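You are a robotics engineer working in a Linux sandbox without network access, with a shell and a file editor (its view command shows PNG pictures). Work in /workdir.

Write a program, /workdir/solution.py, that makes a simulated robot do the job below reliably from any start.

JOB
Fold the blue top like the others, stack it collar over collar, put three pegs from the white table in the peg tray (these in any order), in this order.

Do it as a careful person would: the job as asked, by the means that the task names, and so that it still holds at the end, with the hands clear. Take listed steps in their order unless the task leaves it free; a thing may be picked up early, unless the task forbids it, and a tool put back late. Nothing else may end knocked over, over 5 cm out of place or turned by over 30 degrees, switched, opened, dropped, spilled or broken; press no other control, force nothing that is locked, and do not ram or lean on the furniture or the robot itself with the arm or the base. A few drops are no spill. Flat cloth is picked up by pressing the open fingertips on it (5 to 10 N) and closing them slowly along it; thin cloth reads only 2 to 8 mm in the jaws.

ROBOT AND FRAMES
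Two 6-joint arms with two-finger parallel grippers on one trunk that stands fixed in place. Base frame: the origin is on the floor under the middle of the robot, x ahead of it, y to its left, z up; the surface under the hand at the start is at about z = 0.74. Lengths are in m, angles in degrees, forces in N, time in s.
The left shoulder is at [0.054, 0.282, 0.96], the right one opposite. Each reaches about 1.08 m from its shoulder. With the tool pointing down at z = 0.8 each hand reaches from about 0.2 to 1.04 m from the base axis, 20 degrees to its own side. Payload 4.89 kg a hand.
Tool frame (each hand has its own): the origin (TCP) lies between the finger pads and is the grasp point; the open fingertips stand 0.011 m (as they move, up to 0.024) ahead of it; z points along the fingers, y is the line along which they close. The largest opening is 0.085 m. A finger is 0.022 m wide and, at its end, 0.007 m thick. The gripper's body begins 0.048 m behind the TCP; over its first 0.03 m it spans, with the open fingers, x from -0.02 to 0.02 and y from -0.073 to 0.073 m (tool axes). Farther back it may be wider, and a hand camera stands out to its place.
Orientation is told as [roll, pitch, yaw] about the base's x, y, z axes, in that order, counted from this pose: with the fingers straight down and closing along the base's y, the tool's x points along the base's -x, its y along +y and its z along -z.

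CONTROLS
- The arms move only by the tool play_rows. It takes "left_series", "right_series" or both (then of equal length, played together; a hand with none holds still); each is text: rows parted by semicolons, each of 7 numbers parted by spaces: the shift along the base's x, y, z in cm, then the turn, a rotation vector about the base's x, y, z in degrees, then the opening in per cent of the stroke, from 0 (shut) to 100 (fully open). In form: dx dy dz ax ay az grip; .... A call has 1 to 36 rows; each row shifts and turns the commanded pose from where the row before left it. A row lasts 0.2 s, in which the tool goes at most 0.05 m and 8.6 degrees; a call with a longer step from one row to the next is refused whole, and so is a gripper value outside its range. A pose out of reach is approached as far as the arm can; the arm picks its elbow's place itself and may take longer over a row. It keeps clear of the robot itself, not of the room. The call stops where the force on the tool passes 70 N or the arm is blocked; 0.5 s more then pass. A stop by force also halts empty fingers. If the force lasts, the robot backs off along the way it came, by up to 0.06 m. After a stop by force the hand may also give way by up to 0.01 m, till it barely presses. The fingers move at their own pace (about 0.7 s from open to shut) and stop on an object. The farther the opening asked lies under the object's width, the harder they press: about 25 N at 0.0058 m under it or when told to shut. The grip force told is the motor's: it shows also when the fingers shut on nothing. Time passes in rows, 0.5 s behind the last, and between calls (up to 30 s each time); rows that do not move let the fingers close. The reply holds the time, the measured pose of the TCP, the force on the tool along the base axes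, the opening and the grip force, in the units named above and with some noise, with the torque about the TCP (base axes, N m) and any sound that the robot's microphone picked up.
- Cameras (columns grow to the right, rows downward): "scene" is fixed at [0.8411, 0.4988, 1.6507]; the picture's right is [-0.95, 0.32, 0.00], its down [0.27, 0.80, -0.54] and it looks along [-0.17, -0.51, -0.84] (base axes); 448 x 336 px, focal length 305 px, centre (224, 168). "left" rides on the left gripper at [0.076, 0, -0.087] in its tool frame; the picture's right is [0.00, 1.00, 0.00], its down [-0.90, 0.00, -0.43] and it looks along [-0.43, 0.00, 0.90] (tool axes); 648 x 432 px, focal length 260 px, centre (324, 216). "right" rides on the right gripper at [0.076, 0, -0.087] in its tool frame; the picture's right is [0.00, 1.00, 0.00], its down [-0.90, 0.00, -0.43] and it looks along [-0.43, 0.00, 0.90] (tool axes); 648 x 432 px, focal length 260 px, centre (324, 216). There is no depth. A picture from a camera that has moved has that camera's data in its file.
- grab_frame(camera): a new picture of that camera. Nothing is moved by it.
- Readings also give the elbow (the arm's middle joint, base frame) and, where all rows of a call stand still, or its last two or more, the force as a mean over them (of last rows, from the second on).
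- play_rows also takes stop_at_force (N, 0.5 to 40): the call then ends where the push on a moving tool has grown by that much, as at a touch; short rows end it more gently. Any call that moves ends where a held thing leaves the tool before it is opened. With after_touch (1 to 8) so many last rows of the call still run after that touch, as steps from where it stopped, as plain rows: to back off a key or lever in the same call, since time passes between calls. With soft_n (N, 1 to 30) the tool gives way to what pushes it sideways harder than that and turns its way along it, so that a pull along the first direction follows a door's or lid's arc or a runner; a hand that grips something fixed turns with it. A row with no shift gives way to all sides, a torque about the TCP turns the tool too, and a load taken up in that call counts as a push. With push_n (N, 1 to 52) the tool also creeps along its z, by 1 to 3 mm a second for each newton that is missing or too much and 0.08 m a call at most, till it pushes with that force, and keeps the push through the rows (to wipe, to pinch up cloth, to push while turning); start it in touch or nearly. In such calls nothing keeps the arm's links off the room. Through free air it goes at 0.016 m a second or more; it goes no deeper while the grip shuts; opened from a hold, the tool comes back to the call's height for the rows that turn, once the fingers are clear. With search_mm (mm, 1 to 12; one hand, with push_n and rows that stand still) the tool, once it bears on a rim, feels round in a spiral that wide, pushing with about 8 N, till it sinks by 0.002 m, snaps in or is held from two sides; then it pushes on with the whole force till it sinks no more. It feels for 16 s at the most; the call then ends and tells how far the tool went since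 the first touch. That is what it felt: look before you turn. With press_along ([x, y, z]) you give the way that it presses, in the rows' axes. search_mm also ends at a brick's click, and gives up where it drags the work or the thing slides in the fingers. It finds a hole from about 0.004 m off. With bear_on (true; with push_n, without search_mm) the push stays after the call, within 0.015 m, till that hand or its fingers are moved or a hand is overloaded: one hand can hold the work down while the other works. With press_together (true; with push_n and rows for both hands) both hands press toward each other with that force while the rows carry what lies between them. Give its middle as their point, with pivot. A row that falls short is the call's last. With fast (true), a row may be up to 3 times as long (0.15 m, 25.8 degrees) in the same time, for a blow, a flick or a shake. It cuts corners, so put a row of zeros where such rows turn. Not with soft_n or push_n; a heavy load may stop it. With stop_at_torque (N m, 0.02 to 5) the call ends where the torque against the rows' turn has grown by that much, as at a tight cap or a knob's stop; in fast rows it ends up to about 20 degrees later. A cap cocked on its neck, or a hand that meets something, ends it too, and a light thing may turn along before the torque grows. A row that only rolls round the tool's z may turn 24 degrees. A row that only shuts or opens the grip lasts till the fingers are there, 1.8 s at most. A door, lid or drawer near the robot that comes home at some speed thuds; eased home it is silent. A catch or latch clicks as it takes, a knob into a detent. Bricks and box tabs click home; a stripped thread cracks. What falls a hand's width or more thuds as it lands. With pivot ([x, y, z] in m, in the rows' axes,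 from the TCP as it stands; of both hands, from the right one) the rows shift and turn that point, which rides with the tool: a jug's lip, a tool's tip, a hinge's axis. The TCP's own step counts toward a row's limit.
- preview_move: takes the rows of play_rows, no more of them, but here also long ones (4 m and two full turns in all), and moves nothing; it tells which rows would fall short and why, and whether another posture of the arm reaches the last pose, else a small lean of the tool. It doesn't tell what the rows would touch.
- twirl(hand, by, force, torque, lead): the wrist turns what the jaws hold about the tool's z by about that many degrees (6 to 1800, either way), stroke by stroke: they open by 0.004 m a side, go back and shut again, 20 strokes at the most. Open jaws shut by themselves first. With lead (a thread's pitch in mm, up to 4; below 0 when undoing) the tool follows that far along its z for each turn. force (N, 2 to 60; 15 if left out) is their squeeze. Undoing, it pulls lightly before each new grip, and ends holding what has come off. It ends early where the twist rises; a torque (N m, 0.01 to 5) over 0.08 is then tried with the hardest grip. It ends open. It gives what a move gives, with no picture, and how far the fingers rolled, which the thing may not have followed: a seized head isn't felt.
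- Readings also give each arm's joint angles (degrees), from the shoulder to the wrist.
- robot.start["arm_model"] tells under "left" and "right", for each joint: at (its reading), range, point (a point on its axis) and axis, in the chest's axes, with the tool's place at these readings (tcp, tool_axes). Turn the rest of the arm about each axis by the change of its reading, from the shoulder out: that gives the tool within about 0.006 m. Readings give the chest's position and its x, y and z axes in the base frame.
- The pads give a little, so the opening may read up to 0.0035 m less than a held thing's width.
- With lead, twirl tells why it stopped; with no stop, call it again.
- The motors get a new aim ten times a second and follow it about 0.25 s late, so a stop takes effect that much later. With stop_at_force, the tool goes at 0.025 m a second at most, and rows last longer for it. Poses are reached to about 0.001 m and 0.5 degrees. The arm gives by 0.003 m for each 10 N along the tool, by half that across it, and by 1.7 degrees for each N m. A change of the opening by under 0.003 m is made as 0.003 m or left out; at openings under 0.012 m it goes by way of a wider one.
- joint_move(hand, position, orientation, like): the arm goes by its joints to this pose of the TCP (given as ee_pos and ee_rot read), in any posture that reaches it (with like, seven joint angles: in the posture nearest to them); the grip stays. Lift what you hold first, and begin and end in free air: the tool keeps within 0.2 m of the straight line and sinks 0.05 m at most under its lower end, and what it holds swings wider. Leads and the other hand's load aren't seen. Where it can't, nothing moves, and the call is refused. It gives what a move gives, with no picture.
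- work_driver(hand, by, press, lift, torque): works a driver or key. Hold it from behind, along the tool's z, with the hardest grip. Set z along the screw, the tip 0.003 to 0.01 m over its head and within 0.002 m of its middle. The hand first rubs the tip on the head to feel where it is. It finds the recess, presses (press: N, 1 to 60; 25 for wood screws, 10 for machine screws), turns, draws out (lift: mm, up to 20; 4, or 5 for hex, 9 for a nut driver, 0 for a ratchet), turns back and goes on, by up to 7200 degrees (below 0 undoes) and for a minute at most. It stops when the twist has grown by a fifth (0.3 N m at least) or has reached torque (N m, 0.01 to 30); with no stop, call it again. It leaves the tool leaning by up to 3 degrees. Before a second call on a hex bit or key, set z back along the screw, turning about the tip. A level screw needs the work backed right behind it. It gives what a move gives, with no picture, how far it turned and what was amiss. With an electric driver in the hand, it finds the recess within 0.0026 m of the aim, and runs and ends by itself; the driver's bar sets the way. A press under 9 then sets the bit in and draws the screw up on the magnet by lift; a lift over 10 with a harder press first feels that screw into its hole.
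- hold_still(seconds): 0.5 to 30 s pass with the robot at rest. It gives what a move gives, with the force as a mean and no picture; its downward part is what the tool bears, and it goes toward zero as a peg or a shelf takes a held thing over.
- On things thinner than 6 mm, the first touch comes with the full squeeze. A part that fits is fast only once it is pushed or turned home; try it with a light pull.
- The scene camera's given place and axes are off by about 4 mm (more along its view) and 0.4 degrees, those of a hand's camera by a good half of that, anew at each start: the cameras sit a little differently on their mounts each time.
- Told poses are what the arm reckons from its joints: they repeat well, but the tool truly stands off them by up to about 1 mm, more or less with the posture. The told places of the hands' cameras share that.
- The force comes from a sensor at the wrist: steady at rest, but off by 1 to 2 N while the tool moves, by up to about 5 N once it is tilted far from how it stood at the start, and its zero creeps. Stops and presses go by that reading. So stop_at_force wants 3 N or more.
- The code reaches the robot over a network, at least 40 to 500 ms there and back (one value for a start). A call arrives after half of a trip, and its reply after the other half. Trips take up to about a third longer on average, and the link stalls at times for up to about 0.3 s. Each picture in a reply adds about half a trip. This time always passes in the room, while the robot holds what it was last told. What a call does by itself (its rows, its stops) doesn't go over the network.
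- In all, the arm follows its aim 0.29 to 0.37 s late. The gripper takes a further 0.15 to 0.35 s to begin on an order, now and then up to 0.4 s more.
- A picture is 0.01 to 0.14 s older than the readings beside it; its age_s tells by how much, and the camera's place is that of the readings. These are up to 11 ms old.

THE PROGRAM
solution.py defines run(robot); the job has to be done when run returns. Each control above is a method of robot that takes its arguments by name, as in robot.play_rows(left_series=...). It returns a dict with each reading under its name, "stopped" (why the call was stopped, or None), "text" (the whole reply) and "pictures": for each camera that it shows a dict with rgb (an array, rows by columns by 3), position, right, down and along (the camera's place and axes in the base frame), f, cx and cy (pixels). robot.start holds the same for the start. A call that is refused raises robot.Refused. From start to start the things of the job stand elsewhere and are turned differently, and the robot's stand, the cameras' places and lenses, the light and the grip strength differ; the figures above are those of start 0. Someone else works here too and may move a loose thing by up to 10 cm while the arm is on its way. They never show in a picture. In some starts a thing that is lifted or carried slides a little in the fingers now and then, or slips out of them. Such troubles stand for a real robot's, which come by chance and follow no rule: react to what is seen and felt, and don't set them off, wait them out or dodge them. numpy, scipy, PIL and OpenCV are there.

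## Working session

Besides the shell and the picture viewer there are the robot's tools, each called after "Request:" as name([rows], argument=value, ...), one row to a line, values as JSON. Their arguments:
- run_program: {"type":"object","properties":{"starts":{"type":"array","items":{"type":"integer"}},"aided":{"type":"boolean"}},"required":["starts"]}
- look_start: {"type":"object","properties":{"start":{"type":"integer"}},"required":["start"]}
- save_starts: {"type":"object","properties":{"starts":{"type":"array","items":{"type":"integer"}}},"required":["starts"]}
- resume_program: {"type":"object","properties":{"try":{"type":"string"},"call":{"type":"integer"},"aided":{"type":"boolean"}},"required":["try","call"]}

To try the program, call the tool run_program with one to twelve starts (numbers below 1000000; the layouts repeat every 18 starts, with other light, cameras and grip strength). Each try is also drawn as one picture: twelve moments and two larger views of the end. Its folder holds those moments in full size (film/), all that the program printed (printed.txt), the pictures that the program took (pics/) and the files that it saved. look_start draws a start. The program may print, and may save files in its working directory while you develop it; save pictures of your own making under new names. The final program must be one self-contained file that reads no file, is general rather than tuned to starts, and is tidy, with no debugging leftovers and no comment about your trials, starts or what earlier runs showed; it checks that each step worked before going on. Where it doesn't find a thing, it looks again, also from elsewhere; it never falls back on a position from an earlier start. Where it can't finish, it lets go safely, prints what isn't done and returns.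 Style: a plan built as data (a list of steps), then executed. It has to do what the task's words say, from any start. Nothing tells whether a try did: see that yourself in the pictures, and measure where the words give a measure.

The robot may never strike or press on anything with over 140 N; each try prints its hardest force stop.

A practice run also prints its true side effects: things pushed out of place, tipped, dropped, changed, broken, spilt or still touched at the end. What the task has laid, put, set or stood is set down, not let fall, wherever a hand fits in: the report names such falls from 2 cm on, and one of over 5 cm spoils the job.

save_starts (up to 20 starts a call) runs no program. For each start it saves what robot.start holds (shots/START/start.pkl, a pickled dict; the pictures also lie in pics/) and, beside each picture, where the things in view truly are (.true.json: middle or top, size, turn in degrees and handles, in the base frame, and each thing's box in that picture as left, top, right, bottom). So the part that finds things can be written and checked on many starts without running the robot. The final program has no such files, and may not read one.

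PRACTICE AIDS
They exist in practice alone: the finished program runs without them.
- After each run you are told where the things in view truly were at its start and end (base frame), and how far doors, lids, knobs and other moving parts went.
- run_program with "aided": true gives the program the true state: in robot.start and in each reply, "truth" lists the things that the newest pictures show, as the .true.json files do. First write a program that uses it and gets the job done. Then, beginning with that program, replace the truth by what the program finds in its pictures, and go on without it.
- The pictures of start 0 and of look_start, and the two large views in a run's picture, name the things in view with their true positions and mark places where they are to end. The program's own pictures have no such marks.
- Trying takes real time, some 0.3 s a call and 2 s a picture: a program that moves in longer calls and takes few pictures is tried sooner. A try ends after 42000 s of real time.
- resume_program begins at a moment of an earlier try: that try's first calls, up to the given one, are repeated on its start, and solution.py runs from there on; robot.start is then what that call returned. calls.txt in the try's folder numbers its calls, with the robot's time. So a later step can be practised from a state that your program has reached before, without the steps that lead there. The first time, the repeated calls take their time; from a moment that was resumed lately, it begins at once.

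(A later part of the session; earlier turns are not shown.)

```bash
cd /workdir; ls; cat build.sh; wc -l src/*.py dev/harness.py; ls runs | tail -5
```

```text
build.sh
dev
pics
runs
shots
solution.py
src
start0
cd /workdir; cat src/a_arms.py src/b_vision.py src/c_layout.py src/d_job.py "$@" > solution.py
  252 src/a_arms.py
  316 src/b_vision.py
   73 src/c_layout.py
  837 src/d_job.py
   67 dev/harness.py
 1545 total
018_start262
018_start263
018_start265
018_start266
018_start268
```

```bash
cd /workdir; cat dev/harness.py; cat src/d_job.py
```

```text
# ================================================================ development harness
import time, traceback
PILES = [(.88,-.52),(.72,-.38),(.55,.03),(.57,-.22),(.65,.03),(.95,-.20),(.49,.03),(.52,-.09),(.62,-.14),(.57,-.10),(.59,.05),(.89,-.30),(.72,-.06),(.69,.01),(.97,-.25),(.63,.03),(.74,-.25),(.95,-.20)]
BASKETS = [(.90,.33),(.55,.42),(.52,.72),(.48,.48),(.59,.79),(.74,.41),(.55,.64),(.50,.69),(.56,.58),(.71,.57),(.55,.68),(.81,.39),(.62,.74),(.67,.69),(.98,.38),(.52,.88),(.61,.43),(.83,.54)]
DEV = {'log': None, 'step': '', 't0': 0, 'n': 0, 'calls': 0}
def say(*a): print(*a, file=DEV['log'], flush=True)
def r3(v): return np.round(np.asarray(v, float), 3).tolist()
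def fr(f): return None if f is None else (r3(f.origin), round(float(f.turn), 1))
_move, _picture, _cloth = Arms.move, Arms.picture, Worker.cloth
def move(self, ways, **kw):
    st = _move(self, ways, **kw); r = self.reading
    say('   mv t=%.1f wall=%.0f' % (r['t'], time.time() - DEV['t0']), *['| %s %s F%s w%.4f' % (h[0], r3(self.aim[h][:3]) + np.round(self.aim[h][3:6]).tolist(), r[h+'_force'], self.width(h)) for h in ways], ('STOP ' + st[:260]) if st else '')
    return st
def picture(self, camera):
    p = _picture(self, camera); DEV['n'] += 1
    say('   pic', DEV['n'], camera, DEV['step'])
    if DEV.get('keep', True):
        import pickle
        with open('mypics.pkl', 'ab') as f: pickle.dump(dict({k: v for k, v in p.items() if k != 'rgb'}, step=DEV['step'], jpg=cv2.imencode('.jpg', p['rgb'], [cv2.IMWRITE_JPEG_QUALITY, 93])[1].tobytes()), f)
    return p
def cloth(self, pictures, z=TABLE + 0.005):
    top = _cloth(self, pictures, z)
    t = [t for t in self.arms.reading.get('truth') or [] if t['name'] == 'blue pyjama top']
    say('   see', DEV['step'], 'n', len(pictures), 'z %.3f area %.3f marks %d whole %s' % (z, top.area, len(top.marks), top.whole()), t and {k: t[0].get(k) for k in ('centre', 'corners', 'own_corners', 'neck', 'lies_open', 'top_z')},
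        [(t['centre'], t['yaw']) for t in self.arms.reading.get('truth') or [] if t['name'] == 'folded pyjama top'])
    return top
Arms.move, Arms.picture, Worker.cloth = move, picture, cloth
def layout_of(job):
    return int(np.argmin([np.linalg.norm(job.pile.origin - p) + 0.3 * np.linalg.norm(job.basket.origin - b) for p, b in zip(PILES, BASKETS)]))
class Late(BaseException): pass
_attempt, _run, _inspect, _edges, _tug = attempt, run, Job.inspect, Job.stack_edges, Job.tug
def inspect(self, place, ground, slack=0.0):
    c = _inspect(self, place, ground, slack); b = self.bundle
    say('   note bundle', fr(b), 'size', r3(b.size), 'fill %.2f stick %.3f collar %.2f' % (b.shape.area / b.size.prod(), np.max(np.abs(b.rim) - b.size / 2), b.collar_shows), r3(b.collar), 'rough %.3f' % b.roughness, 'pile', fr(self.pile), c)
    return c
def stack_edges(self):
    e = _edges(self); say('   note edges', r3([x[2] for x in e])); return e
def tug(self, *a):
    say('   note tug', *map(r3, a)); return _tug(self, *a)
Job.inspect, Job.stack_edges, Job.tug = inspect, stack_edges, tug
def before(job, name): pass
def after(job, name, complaint): return complaint
def attempt(job, step):
    name = step.action.__name__
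    def logged(job):
        DEV['step'] = name
        if before(job, name): return None
        say('STEP', name)
        try:
            c = step.action(job)
        except Failed as f:
            say('FAILED', name, f); raise
        say('DONE', name, c or '', fr(job.frame))
        if name == 'survey':
            DEV['layout'] = layout_of(job); after(job, name, c)
            say('LAYOUT', DEV['layout'], list(globals().get('K', {}).values()), 'edge', r3([job.edge, job.end]), 'pile', fr(job.pile), 'tray', fr(job.tray), 'place', fr(job.place), 'line', fr(job.line), 'spot', job.tray_spot)
        return c
    c, failed = _attempt(job, Step(step.name, logged, step.tries))
    return (c, failed) if failed else (after(job, name, c), False)
def wall(): return time.time() - DEV['t0']
def run(robot):
    DEV.update(log=open('log.txt', 'w'), t0=time.time(), n=0, passes=0)
    try: _run(robot)
    except Late: say('LATE')
    except Exception: say('Trace', traceback.format_exc())


# ---------------------------------------------------------------- handling

class Failed(Exception):
    """A step could not be carried through."""


@dataclass
class Spot:
    """A place to pinch on the edge of the cloth."""
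    edge: object
    inward: object
    yaw: float              # of the two yaws that fit, the one nearer to this is taken
    lean: object = (0, 0)


class Peg(Frame):
    """A peg and the height of what it lies on."""

    def __init__(self, frame, ground):
        super().__init__(frame.origin, frame.turn)
        self.ground = ground


class Box(Frame):
    """The basket or the tray; once it has been slid away, home is where it belongs."""

    def __init__(self, frame, size, rim, hand, find):
        super().__init__(frame.origin, frame.turn)
        self.size, self.rim, self.hand, self.find, self.home = size, rim, hand, find, None

    def move_to(self, frame):
        super().__init__(frame.origin, frame.turn)

    def see(self, pictures):
        """Takes its place from the pictures. Returns whether it shows in them."""
        frame = self.find(pictures)
        if frame:
            self.move_to(frame)
        return frame is not None


def abreast(frame, a, z, apart, yaws=None, lean=None):
    """Waypoints for both hands, side by side across the frame's first axis."""
    return {h: To(pulled_in(h, frame.at(a, SIDE[h] * apart / 2), z, -frame.u), z, yaws and yaws[h], lean) for h in HANDS}


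def together(*stages):
    return {h: [stage[h] for stage in stages] for h in stages[0]}


def release(hand, xy, z, way, gap=0.018):
    """Waypoints that open the jaws a little and comb the held edge flat along way."""
    end = pulled_in(hand, xy + way * 0.04, z + 0.004, -direction(heading(hand, xy)))
    return [To(xy + way * 0.002, z, jaws=gap, rows=2), To(xy + way * 0.005, rows=2), To(end, z + 0.004, rows=3), To(z=z + 0.07)]


def release_on_pile(hand, xy, z, way):
    """The same on the pile; a leaning hand keeps higher, or its lower finger would drag the top along."""
    lean = lean_to_reach(hand, [*xy + way * 0.04, z])
    return release(hand, xy, z + 0.03 * math.sin(math.radians(abs(lean @ way))), way, 0.035)


class Worker:
    """Looking, pinching and carrying at the table."""

    def __init__(self, robot):
        self.arms = Arms(robot)
        self.edge, self.end = 0.2, 0.65     # near edge and left end of the table: the tightest until they are seen

    def go(self, ways, **options):
        stopped = self.arms.move(ways, **options)
        if stopped:
            raise Failed(stopped)

    def holds(self, hand):
        asked = self.arms.aim[hand][6]
        return asked < 0.012 and self.arms.width(hand) > 1.2 * asked + 0.0008

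    def carry(self, ways, hands=None):
        """Moves and makes sure that the hands still hold what they held."""
        self.go(ways)
        for hand in hands or ways:
            if not self.holds(hand):
                raise Failed('the %s hand lost its hold' % hand)

    def rise(self, hand):
        return To(z=max(self.arms.z(hand), 0.9))

    def aside(self, hand, y):
        """Waypoint for an idle hand while the other one works as far across as y."""
        side = SIDE[hand]
        y = min(side * max(side * y + 0.42, 0.3), self.end - 0.15)
        return To([np.clip(self.arms.xy(hand)[0], 0.48, 0.7), y], 1.08, -45 * side, (0, 0), STROKE)

    def peer(self, hand, point, z, also=None):
        """Picture from above point (or as near to it as the upright hand gets), the other hand out of the way."""
        xy = upright_at(hand, [point[0], min(point[1], self.end - 0.15)], z)
        across = min([point[1], (point if also is None else also)[1]], key=lambda y: SIDE[hand] * y)
        self.go({hand: [self.rise(hand), To(xy, z, heading(hand, xy), (0, 0), STROKE)],
                 other(hand): [self.rise(other(hand)), self.aside(other(hand), across)]})
        return self.arms.picture(hand)

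    def look_for(self, hand, point, z, see):
        """What see(pictures) makes out from above point; it looks again from other places if that is nothing."""
        for shift, up in (((0, 0), 0), ((0, 0.1), 0.1), ((-0.05, -0.1), 0.1), ((0.1, 0), 0.15)):
            found = see([self.peer(hand, point + shift, z + up)])
            if found:
                return found
        raise Failed('it is not to be seen near (%.2f, %.2f)' % tuple(point))

    def overlook(self, frame, a, apart=0.38, first=None):
        """Pictures from both hands, on either side of a point of the frame's axis."""
        over = abreast(frame, a, 1.13, apart, {h: frame.turn - 90 * SIDE[h] for h in HANDS}, (0, 0))
        ways = {h: list((first or {}).get(h, [self.rise(h)])) for h in HANDS}
        for h in HANDS:
            over[h].jaws = STROKE
            ways[h] += [To()] * (max(map(len, ways.values())) - len(ways[h]))
        self.go({h: ways[h] + [over[h]] for h in HANDS})
        return [self.arms.picture(h) for h in HANDS]

    def cloth(self, pictures, z=TABLE + 0.005):
        top = Shape(pictures, blue, z, GRID[..., 0] > self.edge - 0.12)
        if top.area < 0.008:
            raise Failed('the blue top is not in view')
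        return top

    def make_way(self, hand, *points):
        """Brings the hand over the first of the points, and the other hand clear of them all."""
        across = min((p[1] for p in points), key=lambda y: SIDE[hand] * y)
        self.go({other(hand): [self.rise(other(hand)), self.aside(other(hand), across)], hand: [self.rise(hand), To(points[0], 0.95)]})

    def pinch(self, spots, opening=0.036, level=TABLE):
        """Presses the open fingertips on the cloth's edge and shuts them along it. Returns the points now held."""
        held, nearest = {}, self.edge + 0.012 if level == TABLE else 0
        for attempt in range(3):
            press, shut = {}, {}
            for hand, spot in spots.items():
                inward = unit(spot.inward)
                farthest = max(spot.edge + np.outer([opening / 2 - 0.016, opening - 0.008], inward), key=lambda p: distance(hand, p))
                line, lean = flat_grip(hand, farthest, level + 0.005, inward, np.asarray(spot.lean, float))
                middle = spot.edge + inward * (max(0.012, (opening / 2 - 0.008) * (line @ inward)) + 0.006 * attempt)
                middle[0] = max(middle[0], nearest + abs(line[0]) * opening / 2)
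                held[hand] = middle + line * opening / 2 * (1 if line @ inward > 0.5 else 0.5)
                lead = unit(lean) * 0.008 if np.linalg.norm(lean) > 5.7 else 0
                low, z = touching(level - 0.0003 - 0.0007 * attempt, opening, lean), touching(level + 0.0001 - 0.0007 * attempt, 0, lean)
                press[hand] = [To(middle + lead, low + 0.07, jaw_yaw(line, spot.yaw), lean, opening), To(z=low + 0.012, rigid=True),
                               *(To(z=low + above, rigid=True) for above in (0.004, 0.001, 0))]
                shut[hand] = [To(held[hand] + lead, z + 0.0002, jaws=0, rows=5, rigid=True),
                              To(z=z + 0.0017, rows=3, rigid=True), To(z=z + 0.014, rows=2, rigid=True)]
            if self.arms.move({h: press[h] + shut[h] for h in spots}):
                level += 0.001
                self.go({h: [To(z=self.arms.z(h) + 0.003, jaws=opening, rows=3), To(z=level + 0.07)] for h in spots})
            spots = {h: spot for h, spot in spots.items() if not self.holds(h)}
            if not spots:
                return held
        raise Failed('the cloth does not come up in the fingers')

    def stretch(self, apart):
        """Draws the hands apart until they are that far apart or the cloth between them is taut. Returns their distance."""
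        left, right = self.arms.xy('left'), self.arms.xy('right')
        if np.linalg.norm(left - right) > apart - 0.012:
            return apart
        ends = {h: (left + right) / 2 + unit(left - right) * SIDE[h] * apart / 2 for h in HANDS}
        taut = self.arms.move({h: [To(ends[h])] for h in HANDS}, stop_at_force=4)
        return np.linalg.norm(self.arms.xy('left') - self.arms.xy('right')) - 0.008 if taut else apart

    def slide(self, box, goal):
        """Slides an open box by one of its walls to goal(), which is asked for once the box has been looked at."""
        hand, target = box.hand, None
        for _ in range(4):
            self.look_for(hand, box.origin, box.rim + 1.3 * box.size[1], box.see)
            target = target or goal()
            turn = wrap(target.turn - box.turn, 180)
            if np.linalg.norm(box.origin - target.origin) < 0.02 and abs(turn) < 8:
                return
            wall = (0.004 - box.size[1] / 2) * np.sign(box.v[1])
            yaw = jaw_yaw(box.v, heading(hand, box.origin))
            self.go({hand: [To(box.at(0, wall), box.rim + 0.06, yaw, jaws=0.05), To(z=box.rim - 0.005)]})
            self.go({hand: [To(z=box.rim - 0.02)]}, stop_at_force=5)
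            self.go({hand: [To(z=box.rim - 0.0199, jaws=0, rows=4)]})
            way = []
            if self.holds(hand):
                box.home = box.home or Frame(box.origin, box.turn)
                box.move_to(Frame(target.origin, box.turn + turn))
                way = [To(box.at(0, wall), box.rim - 0.019, yaw + turn, step=0.025)]
            self.go({hand: way + [To(z=box.rim - 0.0189, jaws=0.03, rows=3), To(z=box.rim + 0.1)]})
        raise Failed('the thing does not slide to its place')

    def let_go(self, over):
        """Sets down whatever the hands hold, opens them and lifts them clear."""
        arms = self.arms
        holding = [h for h in HANDS if self.holds(h)]
        if holding:
            places = np.array([arms.xy(h) for h in holding])
            if max(arms.z(h) for h in holding) > 0.86:
                shift = over - places.mean(0)
                arms.move({h: [self.rise(h), To(arms.xy(h) + shift, 0.83, lean=(0, 0))] if h in holding
                           else [self.rise(h), self.aside(h, over[1])] for h in HANDS})
            arms.move({h: [To(z=TABLE + 0.008)] for h in holding}, stop_at_force=4)
        arms.move({h: [To(jaws=max(arms.aim[h][6], 0.04), rows=3), To(z=max(arms.z(h), 0.95), lean=(0, 0))] for h in HANDS})


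# ---------------------------------------------------------------- the steps

HEM_LINE, SLEEVE_LINE = 0.092, 0.09     # the side folds, from the top's middle
WIDEST = 0.212                          # that the top may be once its sides are in
SURVEY_POSES = [((0.42, 0.42), (0.42, -0.25), 1.25, 0), ((0.58, 0.42), (0.58, -0.3), 1.15, 90),
                ((0.55, 0.35), (0.55, -0.15), 1.15, -60), ((0.6, 0.2), (0.6, -0.55), 1.15, 0)]


class Job(Worker):
    """Each step raises Failed where it cannot go on, and returns a complaint where its result is not good."""

    def __init__(self, robot):
        super().__init__(robot)
        self.table = self.pile = self.tray = self.basket = None
< truncated lines 286-642 >
...95, lean=(0, 0))]})
            arc, comb['left'] = self.fold_in('left', held['left'], line)
            self.carry({'left': arc})
        self.top = self.cloth(self.overlook(frame, 0.24, first=comb))

    def side_spot(self, hand, a):
        while a > 0.36 and not reaches(hand, self.frame.at(a, SIDE[hand] * 0.06), TABLE + 0.022):
            a -= 0.005
        return Spot(self.frame.at(a, SIDE[hand] * self.side_at(hand, a)), -SIDE[hand] * self.frame.v, self.frame.turn)

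    def fold_hems(self):
        spots = {h: self.side_spot(h, self.frame.local(point)[0]) for h, point in self.wide_places(HEM[0] - 0.04, 0.04).items()}
        if spots:
            self.fold_sides(spots, HEM_LINE)
        return 'a corner of the hem still sticks out' if self.wide_places(HEM[0] - 0.02, 0.03) else None

    def fold_sleeves(self):
        frame = self.frame
        spots = {h: Spot(cuff, unit(self.top.inward(cuff) - SIDE[h] * frame.v), frame.turn) for h, cuff in self.wide_places(0.16, 0.16).items()}
        if spots:
            self.fold_sides(spots, SLEEVE_LINE)
        return 'a sleeve still sticks out' if self.wide_places(0.16, 0.16) else None

    def tuck_sides(self):
        """Rolls the sides farther in where they bulge between the sleeves and the hem."""
        places = np.arange(0.2, 0.31, 0.02)
        for _ in range(2):
            sides = np.array([[self.side_at(h, a) for a in places] for h in HANDS])
            if sides.sum(0).max() < WIDEST:
                return
            hand = HANDS[sides.mean(1).argmax()]
            self.fold_sides({hand: self.side_spot(hand, 0.26)}, SLEEVE_LINE)

    def draw_onto_table(self):
        """Where the shoulders hang over the table's edge, slides the top outward under the open fingertips."""
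        frame, overhang = self.frame, self.edge - self.frame.origin[0]
        if overhang < 0.025:
            return None
        hand = min(HANDS, key=lambda h: distance(h, frame.at(0.4, 0)))
        end = pulled_in(hand, frame.at(0.39 + overhang, 0), TABLE, -frame.u)
        start, hem = end - frame.u * (overhang + 0.012), self.outline()[0].max()
        lean = lean_to_reach(hand, [*end, TABLE], way=frame.u)
        z = touching(TABLE + 0.0007, 0.07, lean)
        self.make_way(hand, start)
        self.go({hand: [To(z=z + 0.06, yaw=frame.turn, lean=lean, jaws=0.07), *(To(z=z + above, rigid=True) for above in (0.012, 0.004, 0)),
                        To(end, step=0.012, rigid=True), To(z=z + 0.06, rows=3, rigid=True)]})
        self.top = self.cloth(self.overlook(frame, 0.27))
        self.frame = Frame(frame.at(self.outline()[0].max() - hem, 0), frame.turn)
        return 'the shoulders hang over the edge' if self.edge - self.frame.origin[0] > 0.04 else None

    def take_end(self, frame, rim, end, grips, opening):
        """Pinches the far (1) or near (-1) end of an outline, each hand at its place across. Returns the held points in the frame."""
        spots = {}
        for h, b in grips.items():
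            a = end * np.max(end * rim[np.abs(rim[:, 1] - b) < 0.012, 0], initial=-0.15)
            spots[h] = Spot(frame.at(a, b), -end * frame.u, frame.turn - 90 * SIDE[h], -SIDE[h] * frame.v * 12)
        overhangs = min(spot.edge[0] for spot in spots.values()) < self.edge + 0.02
        held = self.pinch(spots, opening, TABLE + 0.0015 * overhangs)
        return {h: frame.local(point) + [0, 0.004 * SIDE[h]] for h, point in held.items()}

    def with_end(self, hand, frame, a, b, z, turn=0):
        """Waypoint for a hand that holds an end of the top."""
        return To(pulled_in(hand, frame.at(a, b), z, -frame.u), z, self.arms.yaw(hand) + turn, -SIDE[hand] * frame.v * 12, step=0.04)

    def fold_in_half(self):
        """Rolls the shoulders over onto the hem, low down so that the sleeves stay in; a top that lies far out is drawn nearer first."""
        arms, frame, z = self.arms, self.frame, TABLE + 0.038
        a, b = self.outline()
        end = (np.abs(b) < 0.07) & (a > 0.42)
        if not end.any() or a.min() > 0.085:
            raise Failed('the top no longer lies stretched out')
        hem = np.median(a[end])
        middle = np.mean([SIDE[h] * self.side_at(h, hem - a) for h in HANDS for a in (0.04, 0.1, 0.16)])
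        grips = {h: SIDE[h] * np.clip(self.side_at(h, 0.08) - 0.018, 0.052, 0.08) for h in HANDS}
        held = self.take_end(frame, np.c_[a, b], -1, grips, 0.048)
        back = 0
        while max(distance(h, frame.at(hem - back, SIDE[h] * 0.08)) for h in HANDS) > 0.98 and frame.at(-back, 0)[0] > 0.36:
            back += 0.005
        stretched = max(0.0, distance('right', frame.at(hem - back, -0.08)) - 0.98)
        ways, across = {}, middle - 0.005 - 0.2 * stretched     # the collar drifts left, the more so the more that hand leans
        for h, (a, b) in held.items():
            start, end = a - back - 0.006 * (back > 0), hem - back - a + 0.006
            ways[h] = [self.with_end(h, frame, *place) for place in ((start, b, TABLE + 0.024), (start + 0.045, b, TABLE + 0.07),
                                                                     (end - 0.035, b + across, TABLE + 0.07), (end, b + across, z))]
        self.carry(ways)
        self.bundle = Frame(frame.at(hem - back - 0.115, middle), frame.turn)
        self.go({h: release(h, arms.xy(h), z, frame.u, 0.024) for h in HANDS})

    def inspect(self, place, ground, slack=0.0):
        """Looks at the folded top from above. Returns what is wrong with it, or None."""
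        def see(pictures):
            top = self.cloth(pictures, ground + 0.017)
            return top.whole() and Bundle(pictures[0], top, ground + 0.022, place.u)

        self.bundle = self.look_for(min(HANDS, key=lambda h: distance(h, place.origin)), place.origin, ground + 0.3, see)
        self.top = self.bundle.shape
        return self.bundle.fault(slack)

    def check_fold(self):
        return self.inspect(self.bundle, TABLE, slack=0.01)

    # -- stacking

    def see_pile(self):
        self.pile = self.look_for('right', self.pile.origin, 1.08, lambda seen: find_pile(seen, footprint(self.table, TABLE_SIZE)))

    def stack(self):
        if self.top is None and self.check_fold():
            raise Failed('the top has come unfolded')
        self.see_pile()
        if reaches('left', self.pile.at(0.03, 0.08), PILE_TOP + 0.06):
            self.carry_onto_pile()
        else:
            self.pull_onto_pile()

    def carry_onto_pile(self):
        """Lets the folded top hang from its collar end in both hands and lays it on the pile, the fold first."""
        arms, bundle, pile, z = self.arms, self.bundle, self.pile, PILE_TOP + 0.026
        self.go({h: [To(upright_at(h, bundle.at(0.08, 0.15 * SIDE[h]), 0.95), 0.95, bundle.turn - 90 * SIDE[h])] for h in HANDS})
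        grips = {h: np.clip(bundle.collar[1], -0.008, 0.008) + 0.07 * SIDE[h] for h in HANDS}
        held = self.take_end(bundle, bundle.rim, 1, grips, np.clip(bundle.size[0] / 2 - bundle.collar[0] + 0.046, 0.06, 0.078))
        hang = np.mean([a for a, _ in held.values()]) + bundle.size[0] / 2
        lift = [(-0.015, TABLE + 0.06), (-0.5 * hang, TABLE + 0.85 * hang), (-0.8 * hang, PILE_TOP + hang + 0.03)]
        self.carry({h: [self.with_end(h, bundle, a + shift, b, height) for shift, height in lift] for h, (a, b) in held.items()})
        foot = 0.018 - hang
        lay = [(foot, PILE_TOP + hang + 0.03), (foot, PILE_TOP + hang + 0.005)]
        lay += [(foot * (1 - along), z + (PILE_TOP + hang - z) * (1 - along ** 1.4)) for along in np.arange(0.125, 1.01, 0.125)]
        ways = {h: [self.with_end(h, pile, a + shift + 0.006, b + 0.002, height, pile.turn - bundle.turn) for shift, height in lay]
                for h, (a, b) in held.items()}
        shared = sum(reaches('left', pile.at(*held['left'] + [shift + 0.006, 0]), height) for shift, height in lay)
        self.carry({h: ways[h][:shared] for h in HANDS})
        self.stacked = True
        self.go({'left': release('left', arms.xy('left'), arms.z('left'), pile.u, 0.035),
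                 'right': ways['right'][shared:][-1:] + release_on_pile('right', ways['right'][-1].xy, z, pile.u)})

    def pull_onto_pile(self):
        """Draws the folded top onto the pile by its side, with the right hand alone."""
        arms, bundle, pile, z = self.arms, self.bundle, self.pile, PILE_TOP + 0.022
        edge = bundle.at(0, np.min(bundle.rim[np.abs(bundle.rim[:, 0]) < 0.015, 1], initial=0.0))
        self.make_way('right', edge, pile.at(0, -0.15))
        line, _ = flat_grip('right', edge + bundle.v * 0.042, TABLE + 0.005, bundle.v, np.zeros(2))
        held = self.pinch({'right': Spot(edge - bundle.u * 0.025 * (line @ bundle.u), bundle.v, bundle.turn)}, 0.05)['right']
        a, b = bundle.local(held) + [0, -0.012]
        yaw = arms.yaw('right') + pile.turn - bundle.turn
        self.carry({'right': [To(held - bundle.v * 0.02, 0.85), To(pile.at(a, 0.13), 0.85, yaw, (0, 0)), To(pile.at(a, 0.03), 0.89),
                              To(pile.at(a, b + 0.02), PILE_TOP + 0.055, step=0.03), To(pile.at(a, b), z, rows=2)]})
        self.stacked = True
        self.go({'right': release_on_pile('right', arms.xy('right'), z, -pile.v)})

    def stack_edges(self):
        """For each side of the pile: the way out, two points of the top's edge, and how far they stop short of the pile's."""
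        pile, sides = self.pile, []
        rim = pile.local(self.top.rim)
        level, _ = colour_map([self.bundle.picture], yellow, PILE_TOP - 0.006)
        bare = cv2.erode(((level > 0.5) & (self.top.depth < 0) & footprint(pile, PILE_SIZE + 0.08)).astype('u1'), np.ones((2, 2)))
        bare = pile.local(GRID[bare > 0])
        for out in (-X, X, -Y, Y):
            points, shorts = [], []
            for across in (-0.07, 0.07):
                near, below = (p[np.abs(p @ normal(out) - across) < 0.012] for p in (rim, bare))
                if len(near) == 0:
                    raise Failed('the top lies beside the pile')
                points.append(pile.at(*near[np.argmax(near @ out)]))
                shorts.append(np.max(below @ out, initial=abs(FOLDED_SIZE @ out) / 2) - np.max(near @ out))
            sides.append((pile.at(*out) - pile.origin, np.array(points), np.array(shorts)))
        return sides

    def tug(self, edge, way, length):
        """Draws an edge of the stacked top outward."""
        hand = min(HANDS, key=lambda h: distance(h, edge) + 0.05 * SIDE[h])
        self.make_way(hand, edge)
        self.pinch({hand: Spot(edge, -way, heading(hand, edge))}, 0.044, PILE_TOP + 0.002)
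        end, z = pulled_in(hand, self.arms.xy(hand) + way * length, PILE_TOP + 0.022, -way), PILE_TOP + 0.022
        self.carry({hand: [To((end + self.arms.xy(hand)) / 2, PILE_TOP + 0.04), To(end, z, rows=2)]})
        self.go({hand: release_on_pile(hand, end, z, way)})

    def square_up(self):
        """Checks the stack, and tugs at the top where it stops short of the pile's edge."""
        for tugs in range(3):
            fault = self.inspect(self.pile, PILE_TOP)
            sides = self.stack_edges()
            way, points, shorts = max(sides, key=lambda side: side[2].max() + side[2].mean())
            if tugs == 2 or shorts.max() > 0.065 or (shorts.max() < 0.025 and shorts.mean() < 0.02):
                break
            edge = points[shorts > 0.018].mean(0)
            if min(distance(h, edge) for h in HANDS) > 1.03:
                break
            self.tug(edge, way, shorts[shorts > 0.018].mean())
        shorts = np.array([side[2] for side in sides])
        if shorts.max() > 0.026 or shorts.min() < -0.023 or shorts.mean(1).max() > 0.022:
            return 'the top lies %.3f m off the edges of the pile' % np.abs(shorts).max()
        return fault


# ---------------------------------------------------------------- the plan

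@dataclass(frozen=True)
class Step:
    name: str
    action: object
    tries: int = 1
    back_to: object = None      # the action to begin again with when the tries are used up
    tidying: bool = False       # done even when an earlier step has been given up


PLAN = [
    Step('find the things on the table', Job.survey, tries=3),
    Step('put pegs that are in the way aside', Job.park_pegs, tries=6),
    Step('slide the basket out of the way', Job.make_room, tries=3),
    Step('take the top by a corner', Job.take_corner, tries=3, back_to=Job.take_corner),
    Step('take the opposite corner', Job.take_opposite_corner, back_to=Job.take_corner),
    Step('take both sleeves', Job.take_sleeves, back_to=Job.take_corner),
    Step('lay the top face down', Job.lay_by_sleeves, back_to=Job.take_corner),
    Step('lay the top out flat', Job.lay_by_hem, back_to=Job.take_corner),
    Step('fold the sides in', Job.fold_hems, tries=3, back_to=Job.take_corner),
    Step('fold the sleeves in', Job.fold_sleeves, tries=3, back_to=Job.take_corner),
    Step('tuck in the bulges', Job.tuck_sides, tries=2, back_to=Job.take_corner),
    Step('draw the shoulders onto the table', Job.draw_onto_table, tries=2),
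    Step('fold the top in half', Job.fold_in_half, tries=2, back_to=Job.take_corner),
    Step('check that it is folded like the others', Job.check_fold, back_to=Job.take_corner),
    Step('stack it on the pile', Job.stack, tries=2, back_to=Job.take_corner),
    Step('square it up with the pile', Job.square_up, back_to=Job.take_corner),
    Step('put the basket back', Job.put_back, tries=3, tidying=True),
    Step('put the pegs in the tray', Job.fill_tray, tries=6, tidying=True),
    Step('take the hands away', Job.withdraw, tries=2, tidying=True),
]

# Until when (s) the top is begun anew: to better a poor result, and after a failure.
TIME_TO_IMPROVE, TIME_TO_RECOVER = 620, 760


def attempt(job, step):
    """Carries out a step, again if need be. Returns what is wrong at the end, if anything, and whether that bars going on."""
    for _ in range(step.tries):
        try:
            complaint, failed = step.action(job), False
        except Failed as failure:
            complaint, failed = str(failure), True
            job.recover()
        if not complaint:
            break
    return complaint, failed


def run(robot):
    job = Job(robot)
    actions = [step.action for step in PLAN]
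    open_points, index, given_up = {}, 0, False
    while index < len(PLAN):
        step = PLAN[index]
        index += 1
        if given_up and not (step.tidying and job.line):
            open_points[step.name] = 'not begun'
            continue
        complaint, failed = attempt(job, step)
        open_points[step.name] = complaint
        if complaint and step.back_to and job.arms.reading['t'] < (TIME_TO_RECOVER if failed else TIME_TO_IMPROVE):
            index = actions.index(step.back_to)
        else:
            given_up = given_up or failed
    for name, complaint in open_points.items():
        if complaint:
            print('Not done: %s (%s)' % (name, complaint))
```

```bash
cd /workdir; sed -n 212,400p src/d_job.py
```

```text
class Job(Worker):
    """Each step raises Failed where it cannot go on, and returns a complaint where its result is not good."""

    def __init__(self, robot):
        super().__init__(robot)
        self.table = self.pile = self.tray = self.basket = None
        self.line = self.place = self.busy = self.tray_spot = None
        self.top = self.frame = self.bundle = self.corner = None
        self.in_basket, self.stacked = True, False
        self.grabs = self.tangles = self.pegs_in = 0

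    def recover(self):
        """Empties the hands after a failure and forgets how the top lay."""
        self.let_go(self.line.at(0.2, 0) if self.line else np.array([0.6, 0.0]))
        self.top = None

    # -- the table

    def survey(self):
        pictures = []
        for left, right, z, yaw in SURVEY_POSES:
            self.go({'left': [To(left, z, -yaw, (0, 0), STROKE)], 'right': [To(right, z, yaw, (0, 0), STROKE)]})
            pictures += [self.arms.picture(h) for h in HANDS]
            if len(pictures) < 4:
                continue
            heap = Shape(pictures, blue, TABLE + 0.04)
            if heap.area < 0.01:
                continue
            self.edge, self.end = find_table(pictures, heap.points.mean(0) - np.outer([0, 0.6], Y))
            self.table, self.arms.wall = Frame([self.edge, self.end] + TABLE_SIZE * [0.5, -0.5], 0), self.edge + WALL
            within = footprint(self.table, TABLE_SIZE + 0.04)
            self.pile, tray = find_pile(pictures, within, rough=True), find_tray(pictures, within, rough=True)
            if self.pile and tray:
                self.tray = Box(tray, TRAY_SIZE, TRAY_RIM, 'right', lambda seen: find_tray(seen, within))
                self.basket = Box(Frame(heap.points.mean(0), 0), BASKET_SIZE, BASKET_RIM, 'left', lambda seen: find_basket(seen, self.basket.origin))
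                self.see_pile()
                if not self.tray.see(pictures):
                    self.look_for('right', tray.origin, 1.0, self.tray.see)
                return self.share_out_table()
        raise Failed('the top, the pile or the tray is not to be seen')

    def share_out_table(self):
        """Chooses where to spread and fold the top, and a place for the tray if it stands in the way."""
        pile, tray = footprint(self.pile, PILE_SIZE + 0.015), footprint(self.tray, TRAY_SIZE)
        folded = rectangle(PILE_SIZE).T
        for tray_stays in (True, False):
            taken = pile | tray if tray_stays else pile
            self.place, self.line = folding_place(self.edge, self.pile, taken), spreading_place(self.edge, taken)
            lane = swept(self.pile.at(*folded), self.pile.at(*folded) + 0.2 * self.pile.v, self.place.at(folded[0] + 0.33, folded[1]))
            self.busy = (pile | lane | cells_of(self.place.at(*WHOLE.T)) | cells_of(self.line.at(WHOLE[:, 0] - 0.1, WHOLE[:, 1]))
                         | (GRID[..., 1] > self.line.origin[1] - 0.2))
            if not (lane & tray).any():
                break
        if not tray_stays:
            from_pile = clearance(pile)
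            passable = np.all([sample(from_pile, self.tray.origin + (GRID - self.tray.origin) * t) > 0.075 for t in np.arange(0.3, 1, 0.1)], axis=0)
            self.tray_spot = nearest_cell((clearance(self.busy) > 0.08) & footprint(self.table, TABLE_SIZE - 0.12) & passable
                                          & (distance('right', GRID) < 0.92), self.tray.origin)

    def loose_pegs(self, pictures):
        """The pegs that are not in the tray, each with the height of what it lies on."""
        from_pile, top = self.pile.outside(GRID, PILE_SIZE), PILE_TOP + 0.02 * self.stacked
        on_table = footprint(self.table, TABLE_SIZE - 0.02) & ~footprint(self.tray, TRAY_SIZE + 0.01) & (from_pile > 0.015)
        return ([Peg(peg, TABLE) for peg in find_pegs(pictures, TABLE, on_table)]
                + [Peg(peg, top) for peg in find_pegs(pictures, top, from_pile < -0.022, least=0.7)])

    def scan_for_pegs(self, wanted):
        """Looks over the table, from further places while fewer loose pegs than wanted show."""
        pictures = []
        for shift, apart in ((0.05, 0.6), (0.4, 0.45), (-0.15, 0.45)):
            y = min(self.pile.origin[1] + shift, self.end - 0.45)
            pictures += self.overlook(Frame((np.clip(self.edge + 0.2, 0.48, 0.75), max(y, -0.3)), 0), 0, apart)
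            self.tray.see(pictures)
            pegs = self.loose_pegs(pictures)
            if len(pegs) >= wanted:
                break
        return pegs

    def take_peg(self, peg, destination):
        """Picks up the peg with the hand that reaches both it and the destination best. Returns that hand."""
        hand = min(HANDS, key=lambda h: max(0.86, *distance(h, [peg.origin, destination])) + 0.001 * SIDE[h])
        pegs = self.loose_pegs([self.peer(hand, peg.origin, peg.ground + 0.19, destination)])
        if not pegs:
            raise Failed('the peg is no longer where it was')
        peg = min(pegs, key=lambda p: np.linalg.norm(p.origin - peg.origin))
        self.go({hand: [To(peg.origin, peg.ground + 0.06, jaw_yaw(peg.v, heading(hand, peg.origin)), jaws=0.045),
                        To(z=peg.ground + 0.0045), To(z=peg.ground + 0.005, jaws=0.008, rows=4)]})
        if self.arms.width(hand) < 0.012:
            self.go({hand: [To(jaws=0.045, rows=2), To(z=0.9)]})
            raise Failed('the fingers missed the peg')
        return hand

    def set_peg_down(self, hand, xy, yaw, z):
        width = self.arms.width(hand)
        self.go({hand: [To(xy, max(self.arms.z(hand), 0.83), yaw), To(z=z + 0.022)]})
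        if self.arms.width(hand) < 0.012:
            raise Failed('the peg slipped out of the fingers')
        self.arms.move({hand: [To(z=z)]}, stop_at_force=4)
        self.go({hand: [To(jaws=width + 0.006, z=self.arms.z(hand) + 0.0001, rows=3), To(z=0.86)]})

    def park_pegs(self):
        """Moves the pegs that lie where the top is to be folded; they go into the tray only after the stacking."""
        for _ in range(6):
            pegs = self.scan_for_pegs(PEGS)
            corners = self.tray.at(*rectangle(TRAY_SIZE).T)
            tray = swept(corners, corners + (0 if self.tray_spot is None else self.tray_spot - self.tray.origin))
            free = clearance(self.busy if self.tray_spot is None else self.busy | tray)
            in_the_way = [p for p in pegs if sample(free, p.at(np.array([-0.038, 0, 0.038]), 0)).min() < 0.03]
            if not in_the_way:
                return None
            for peg in in_the_way:
                taken = self.busy | tray
                for neighbour in pegs:
                    taken = taken | footprint(neighbour, (0.076, 0.022))
                spot = nearest_cell((clearance(taken) > 0.075) & footprint(self.table, TABLE_SIZE - 0.11)
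                                    & (distance('right', GRID) < 0.86) & (GRID[..., 0] > 0.36), (peg.origin + self.tray.origin) / 2)
                if spot is None:
                    raise Failed('there is no room to put a peg aside')
                hand = self.take_peg(peg, spot)
                self.carry({hand: [To(z=0.83)]})
                self.set_peg_down(hand, spot, self.arms.yaw(hand), TABLE + 0.0055)
                peg.origin = spot
        raise Failed('pegs stay in the way')

    def make_room(self):
        """Slides the basket, and the tray if need be, out of the way."""
        def clear_of_top():
            needed = max(self.line.origin[1] + 0.28, self.place.at(*WHOLE.T)[:, 1].max() + 0.02)
            if self.basket.at(*rectangle(BASKET_SIZE - 0.02).T)[:, 1].min() > needed:
                return Frame(self.basket.origin, self.basket.turn)
            y = np.clip(needed + BASKET_SIZE[1] / 2, self.basket.origin[1], self.end - BASKET_SIZE[1] / 2 + 0.01)
            return Frame((self.basket.origin[0], y), 0)

        if self.tray_spot is not None:
            self.slide(self.tray, lambda: Frame(self.tray_spot, self.tray.turn))
        self.slide(self.basket, clear_of_top)

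    def put_back(self):
        for box in (self.basket, self.tray):
            if box.home:
                self.slide(box, lambda: box.home)
                box.home = None

    def fill_tray(self):
        slots = np.array([0.026, -0.026, 0.0])
        for _ in range(2 * PEGS):
            pegs = self.scan_for_pegs(PEGS - self.pegs_in)
            if not pegs:
                return None if self.pegs_in >= PEGS else 'only %d pegs were found' % self.pegs_in
            for peg in sorted(pegs, key=lambda p: np.linalg.norm(p.origin - self.tray.origin)):
                hand = self.take_peg(peg, self.tray.origin)
                self.carry({hand: [To(z=0.83), To(self.tray.origin, 0.95, heading(hand, self.tray.origin))]})
                picture = self.arms.picture(hand)
                self.tray.see([picture])
                level, _ = colour_map([picture], orange, TABLE + 0.015)
                filled = [(sample(level, self.tray.at(*np.mgrid[s - 0.01:s + 0.011:CELL, -0.03:0.03:CELL])) > 0.4).mean() for s in slots]
                slot = np.argmin(np.maximum(filled, 0.15))
                self.go({hand: [To(z=0.83)]})
                self.set_peg_down(hand, self.tray.at(slots[slot], 0), jaw_yaw(self.tray.u, self.arms.yaw(hand)),
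                                  TABLE + (0.011 if slots[slot] else 0.017))
                self.pegs_in += 1
        raise Failed('pegs stay outside the tray')

    def withdraw(self):
        self.go({h: [self.rise(h), To([0.48, 0.3 * SIDE[h]], 1.08, 0, (0, 0), STROKE)] for h in HANDS})

    # -- spreading the top

    def lane(self):
        """x and y of the middle of the line along which the hanging top is laid out."""
        return max(self.edge + 0.19, 0.5), self.line.origin[1]

    def out_of_basket(self):
        """Waypoints with which the left hand lifts the top out of the basket and trails it along the lane; None if it is not in there."""
        basket, (x, y) = self.basket, self.lane()
        picture = self.peer('left', basket.origin, 1.1, (x, y - 0.08))
        heap = self.cloth([picture], TABLE + 0.04)
        if basket.outside(heap.points.mean(0), BASKET_SIZE) > 0:
            return None
        basket.see([picture])
        xy = basket.origin if heap.inside(basket.origin)[0] > 0.04 else heap.points.mean(0)
        z = TABLE + max(0.026 - 0.002 * self.grabs, 0.014)
        self.grabs += 1
        self.go({'left': [To(xy, 0.86, wrap(basket.turn, 180), jaws=0.06)], 'right': [To([x, y - 0.38], 1.02, 90)]})
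        return [To(z=z), To(xy + Y * 0.004, z + 0.001, jaws=0, rows=3), To(z=z + 0.004, rows=4), To(xy - Y * 0.05, 1.076),
                To([x, y - 0.08], 1.056, 0), To([x, y - 0.06], 0.996), To([x, y + 0.18], 0.836)]

    def off_the_table(self):
```

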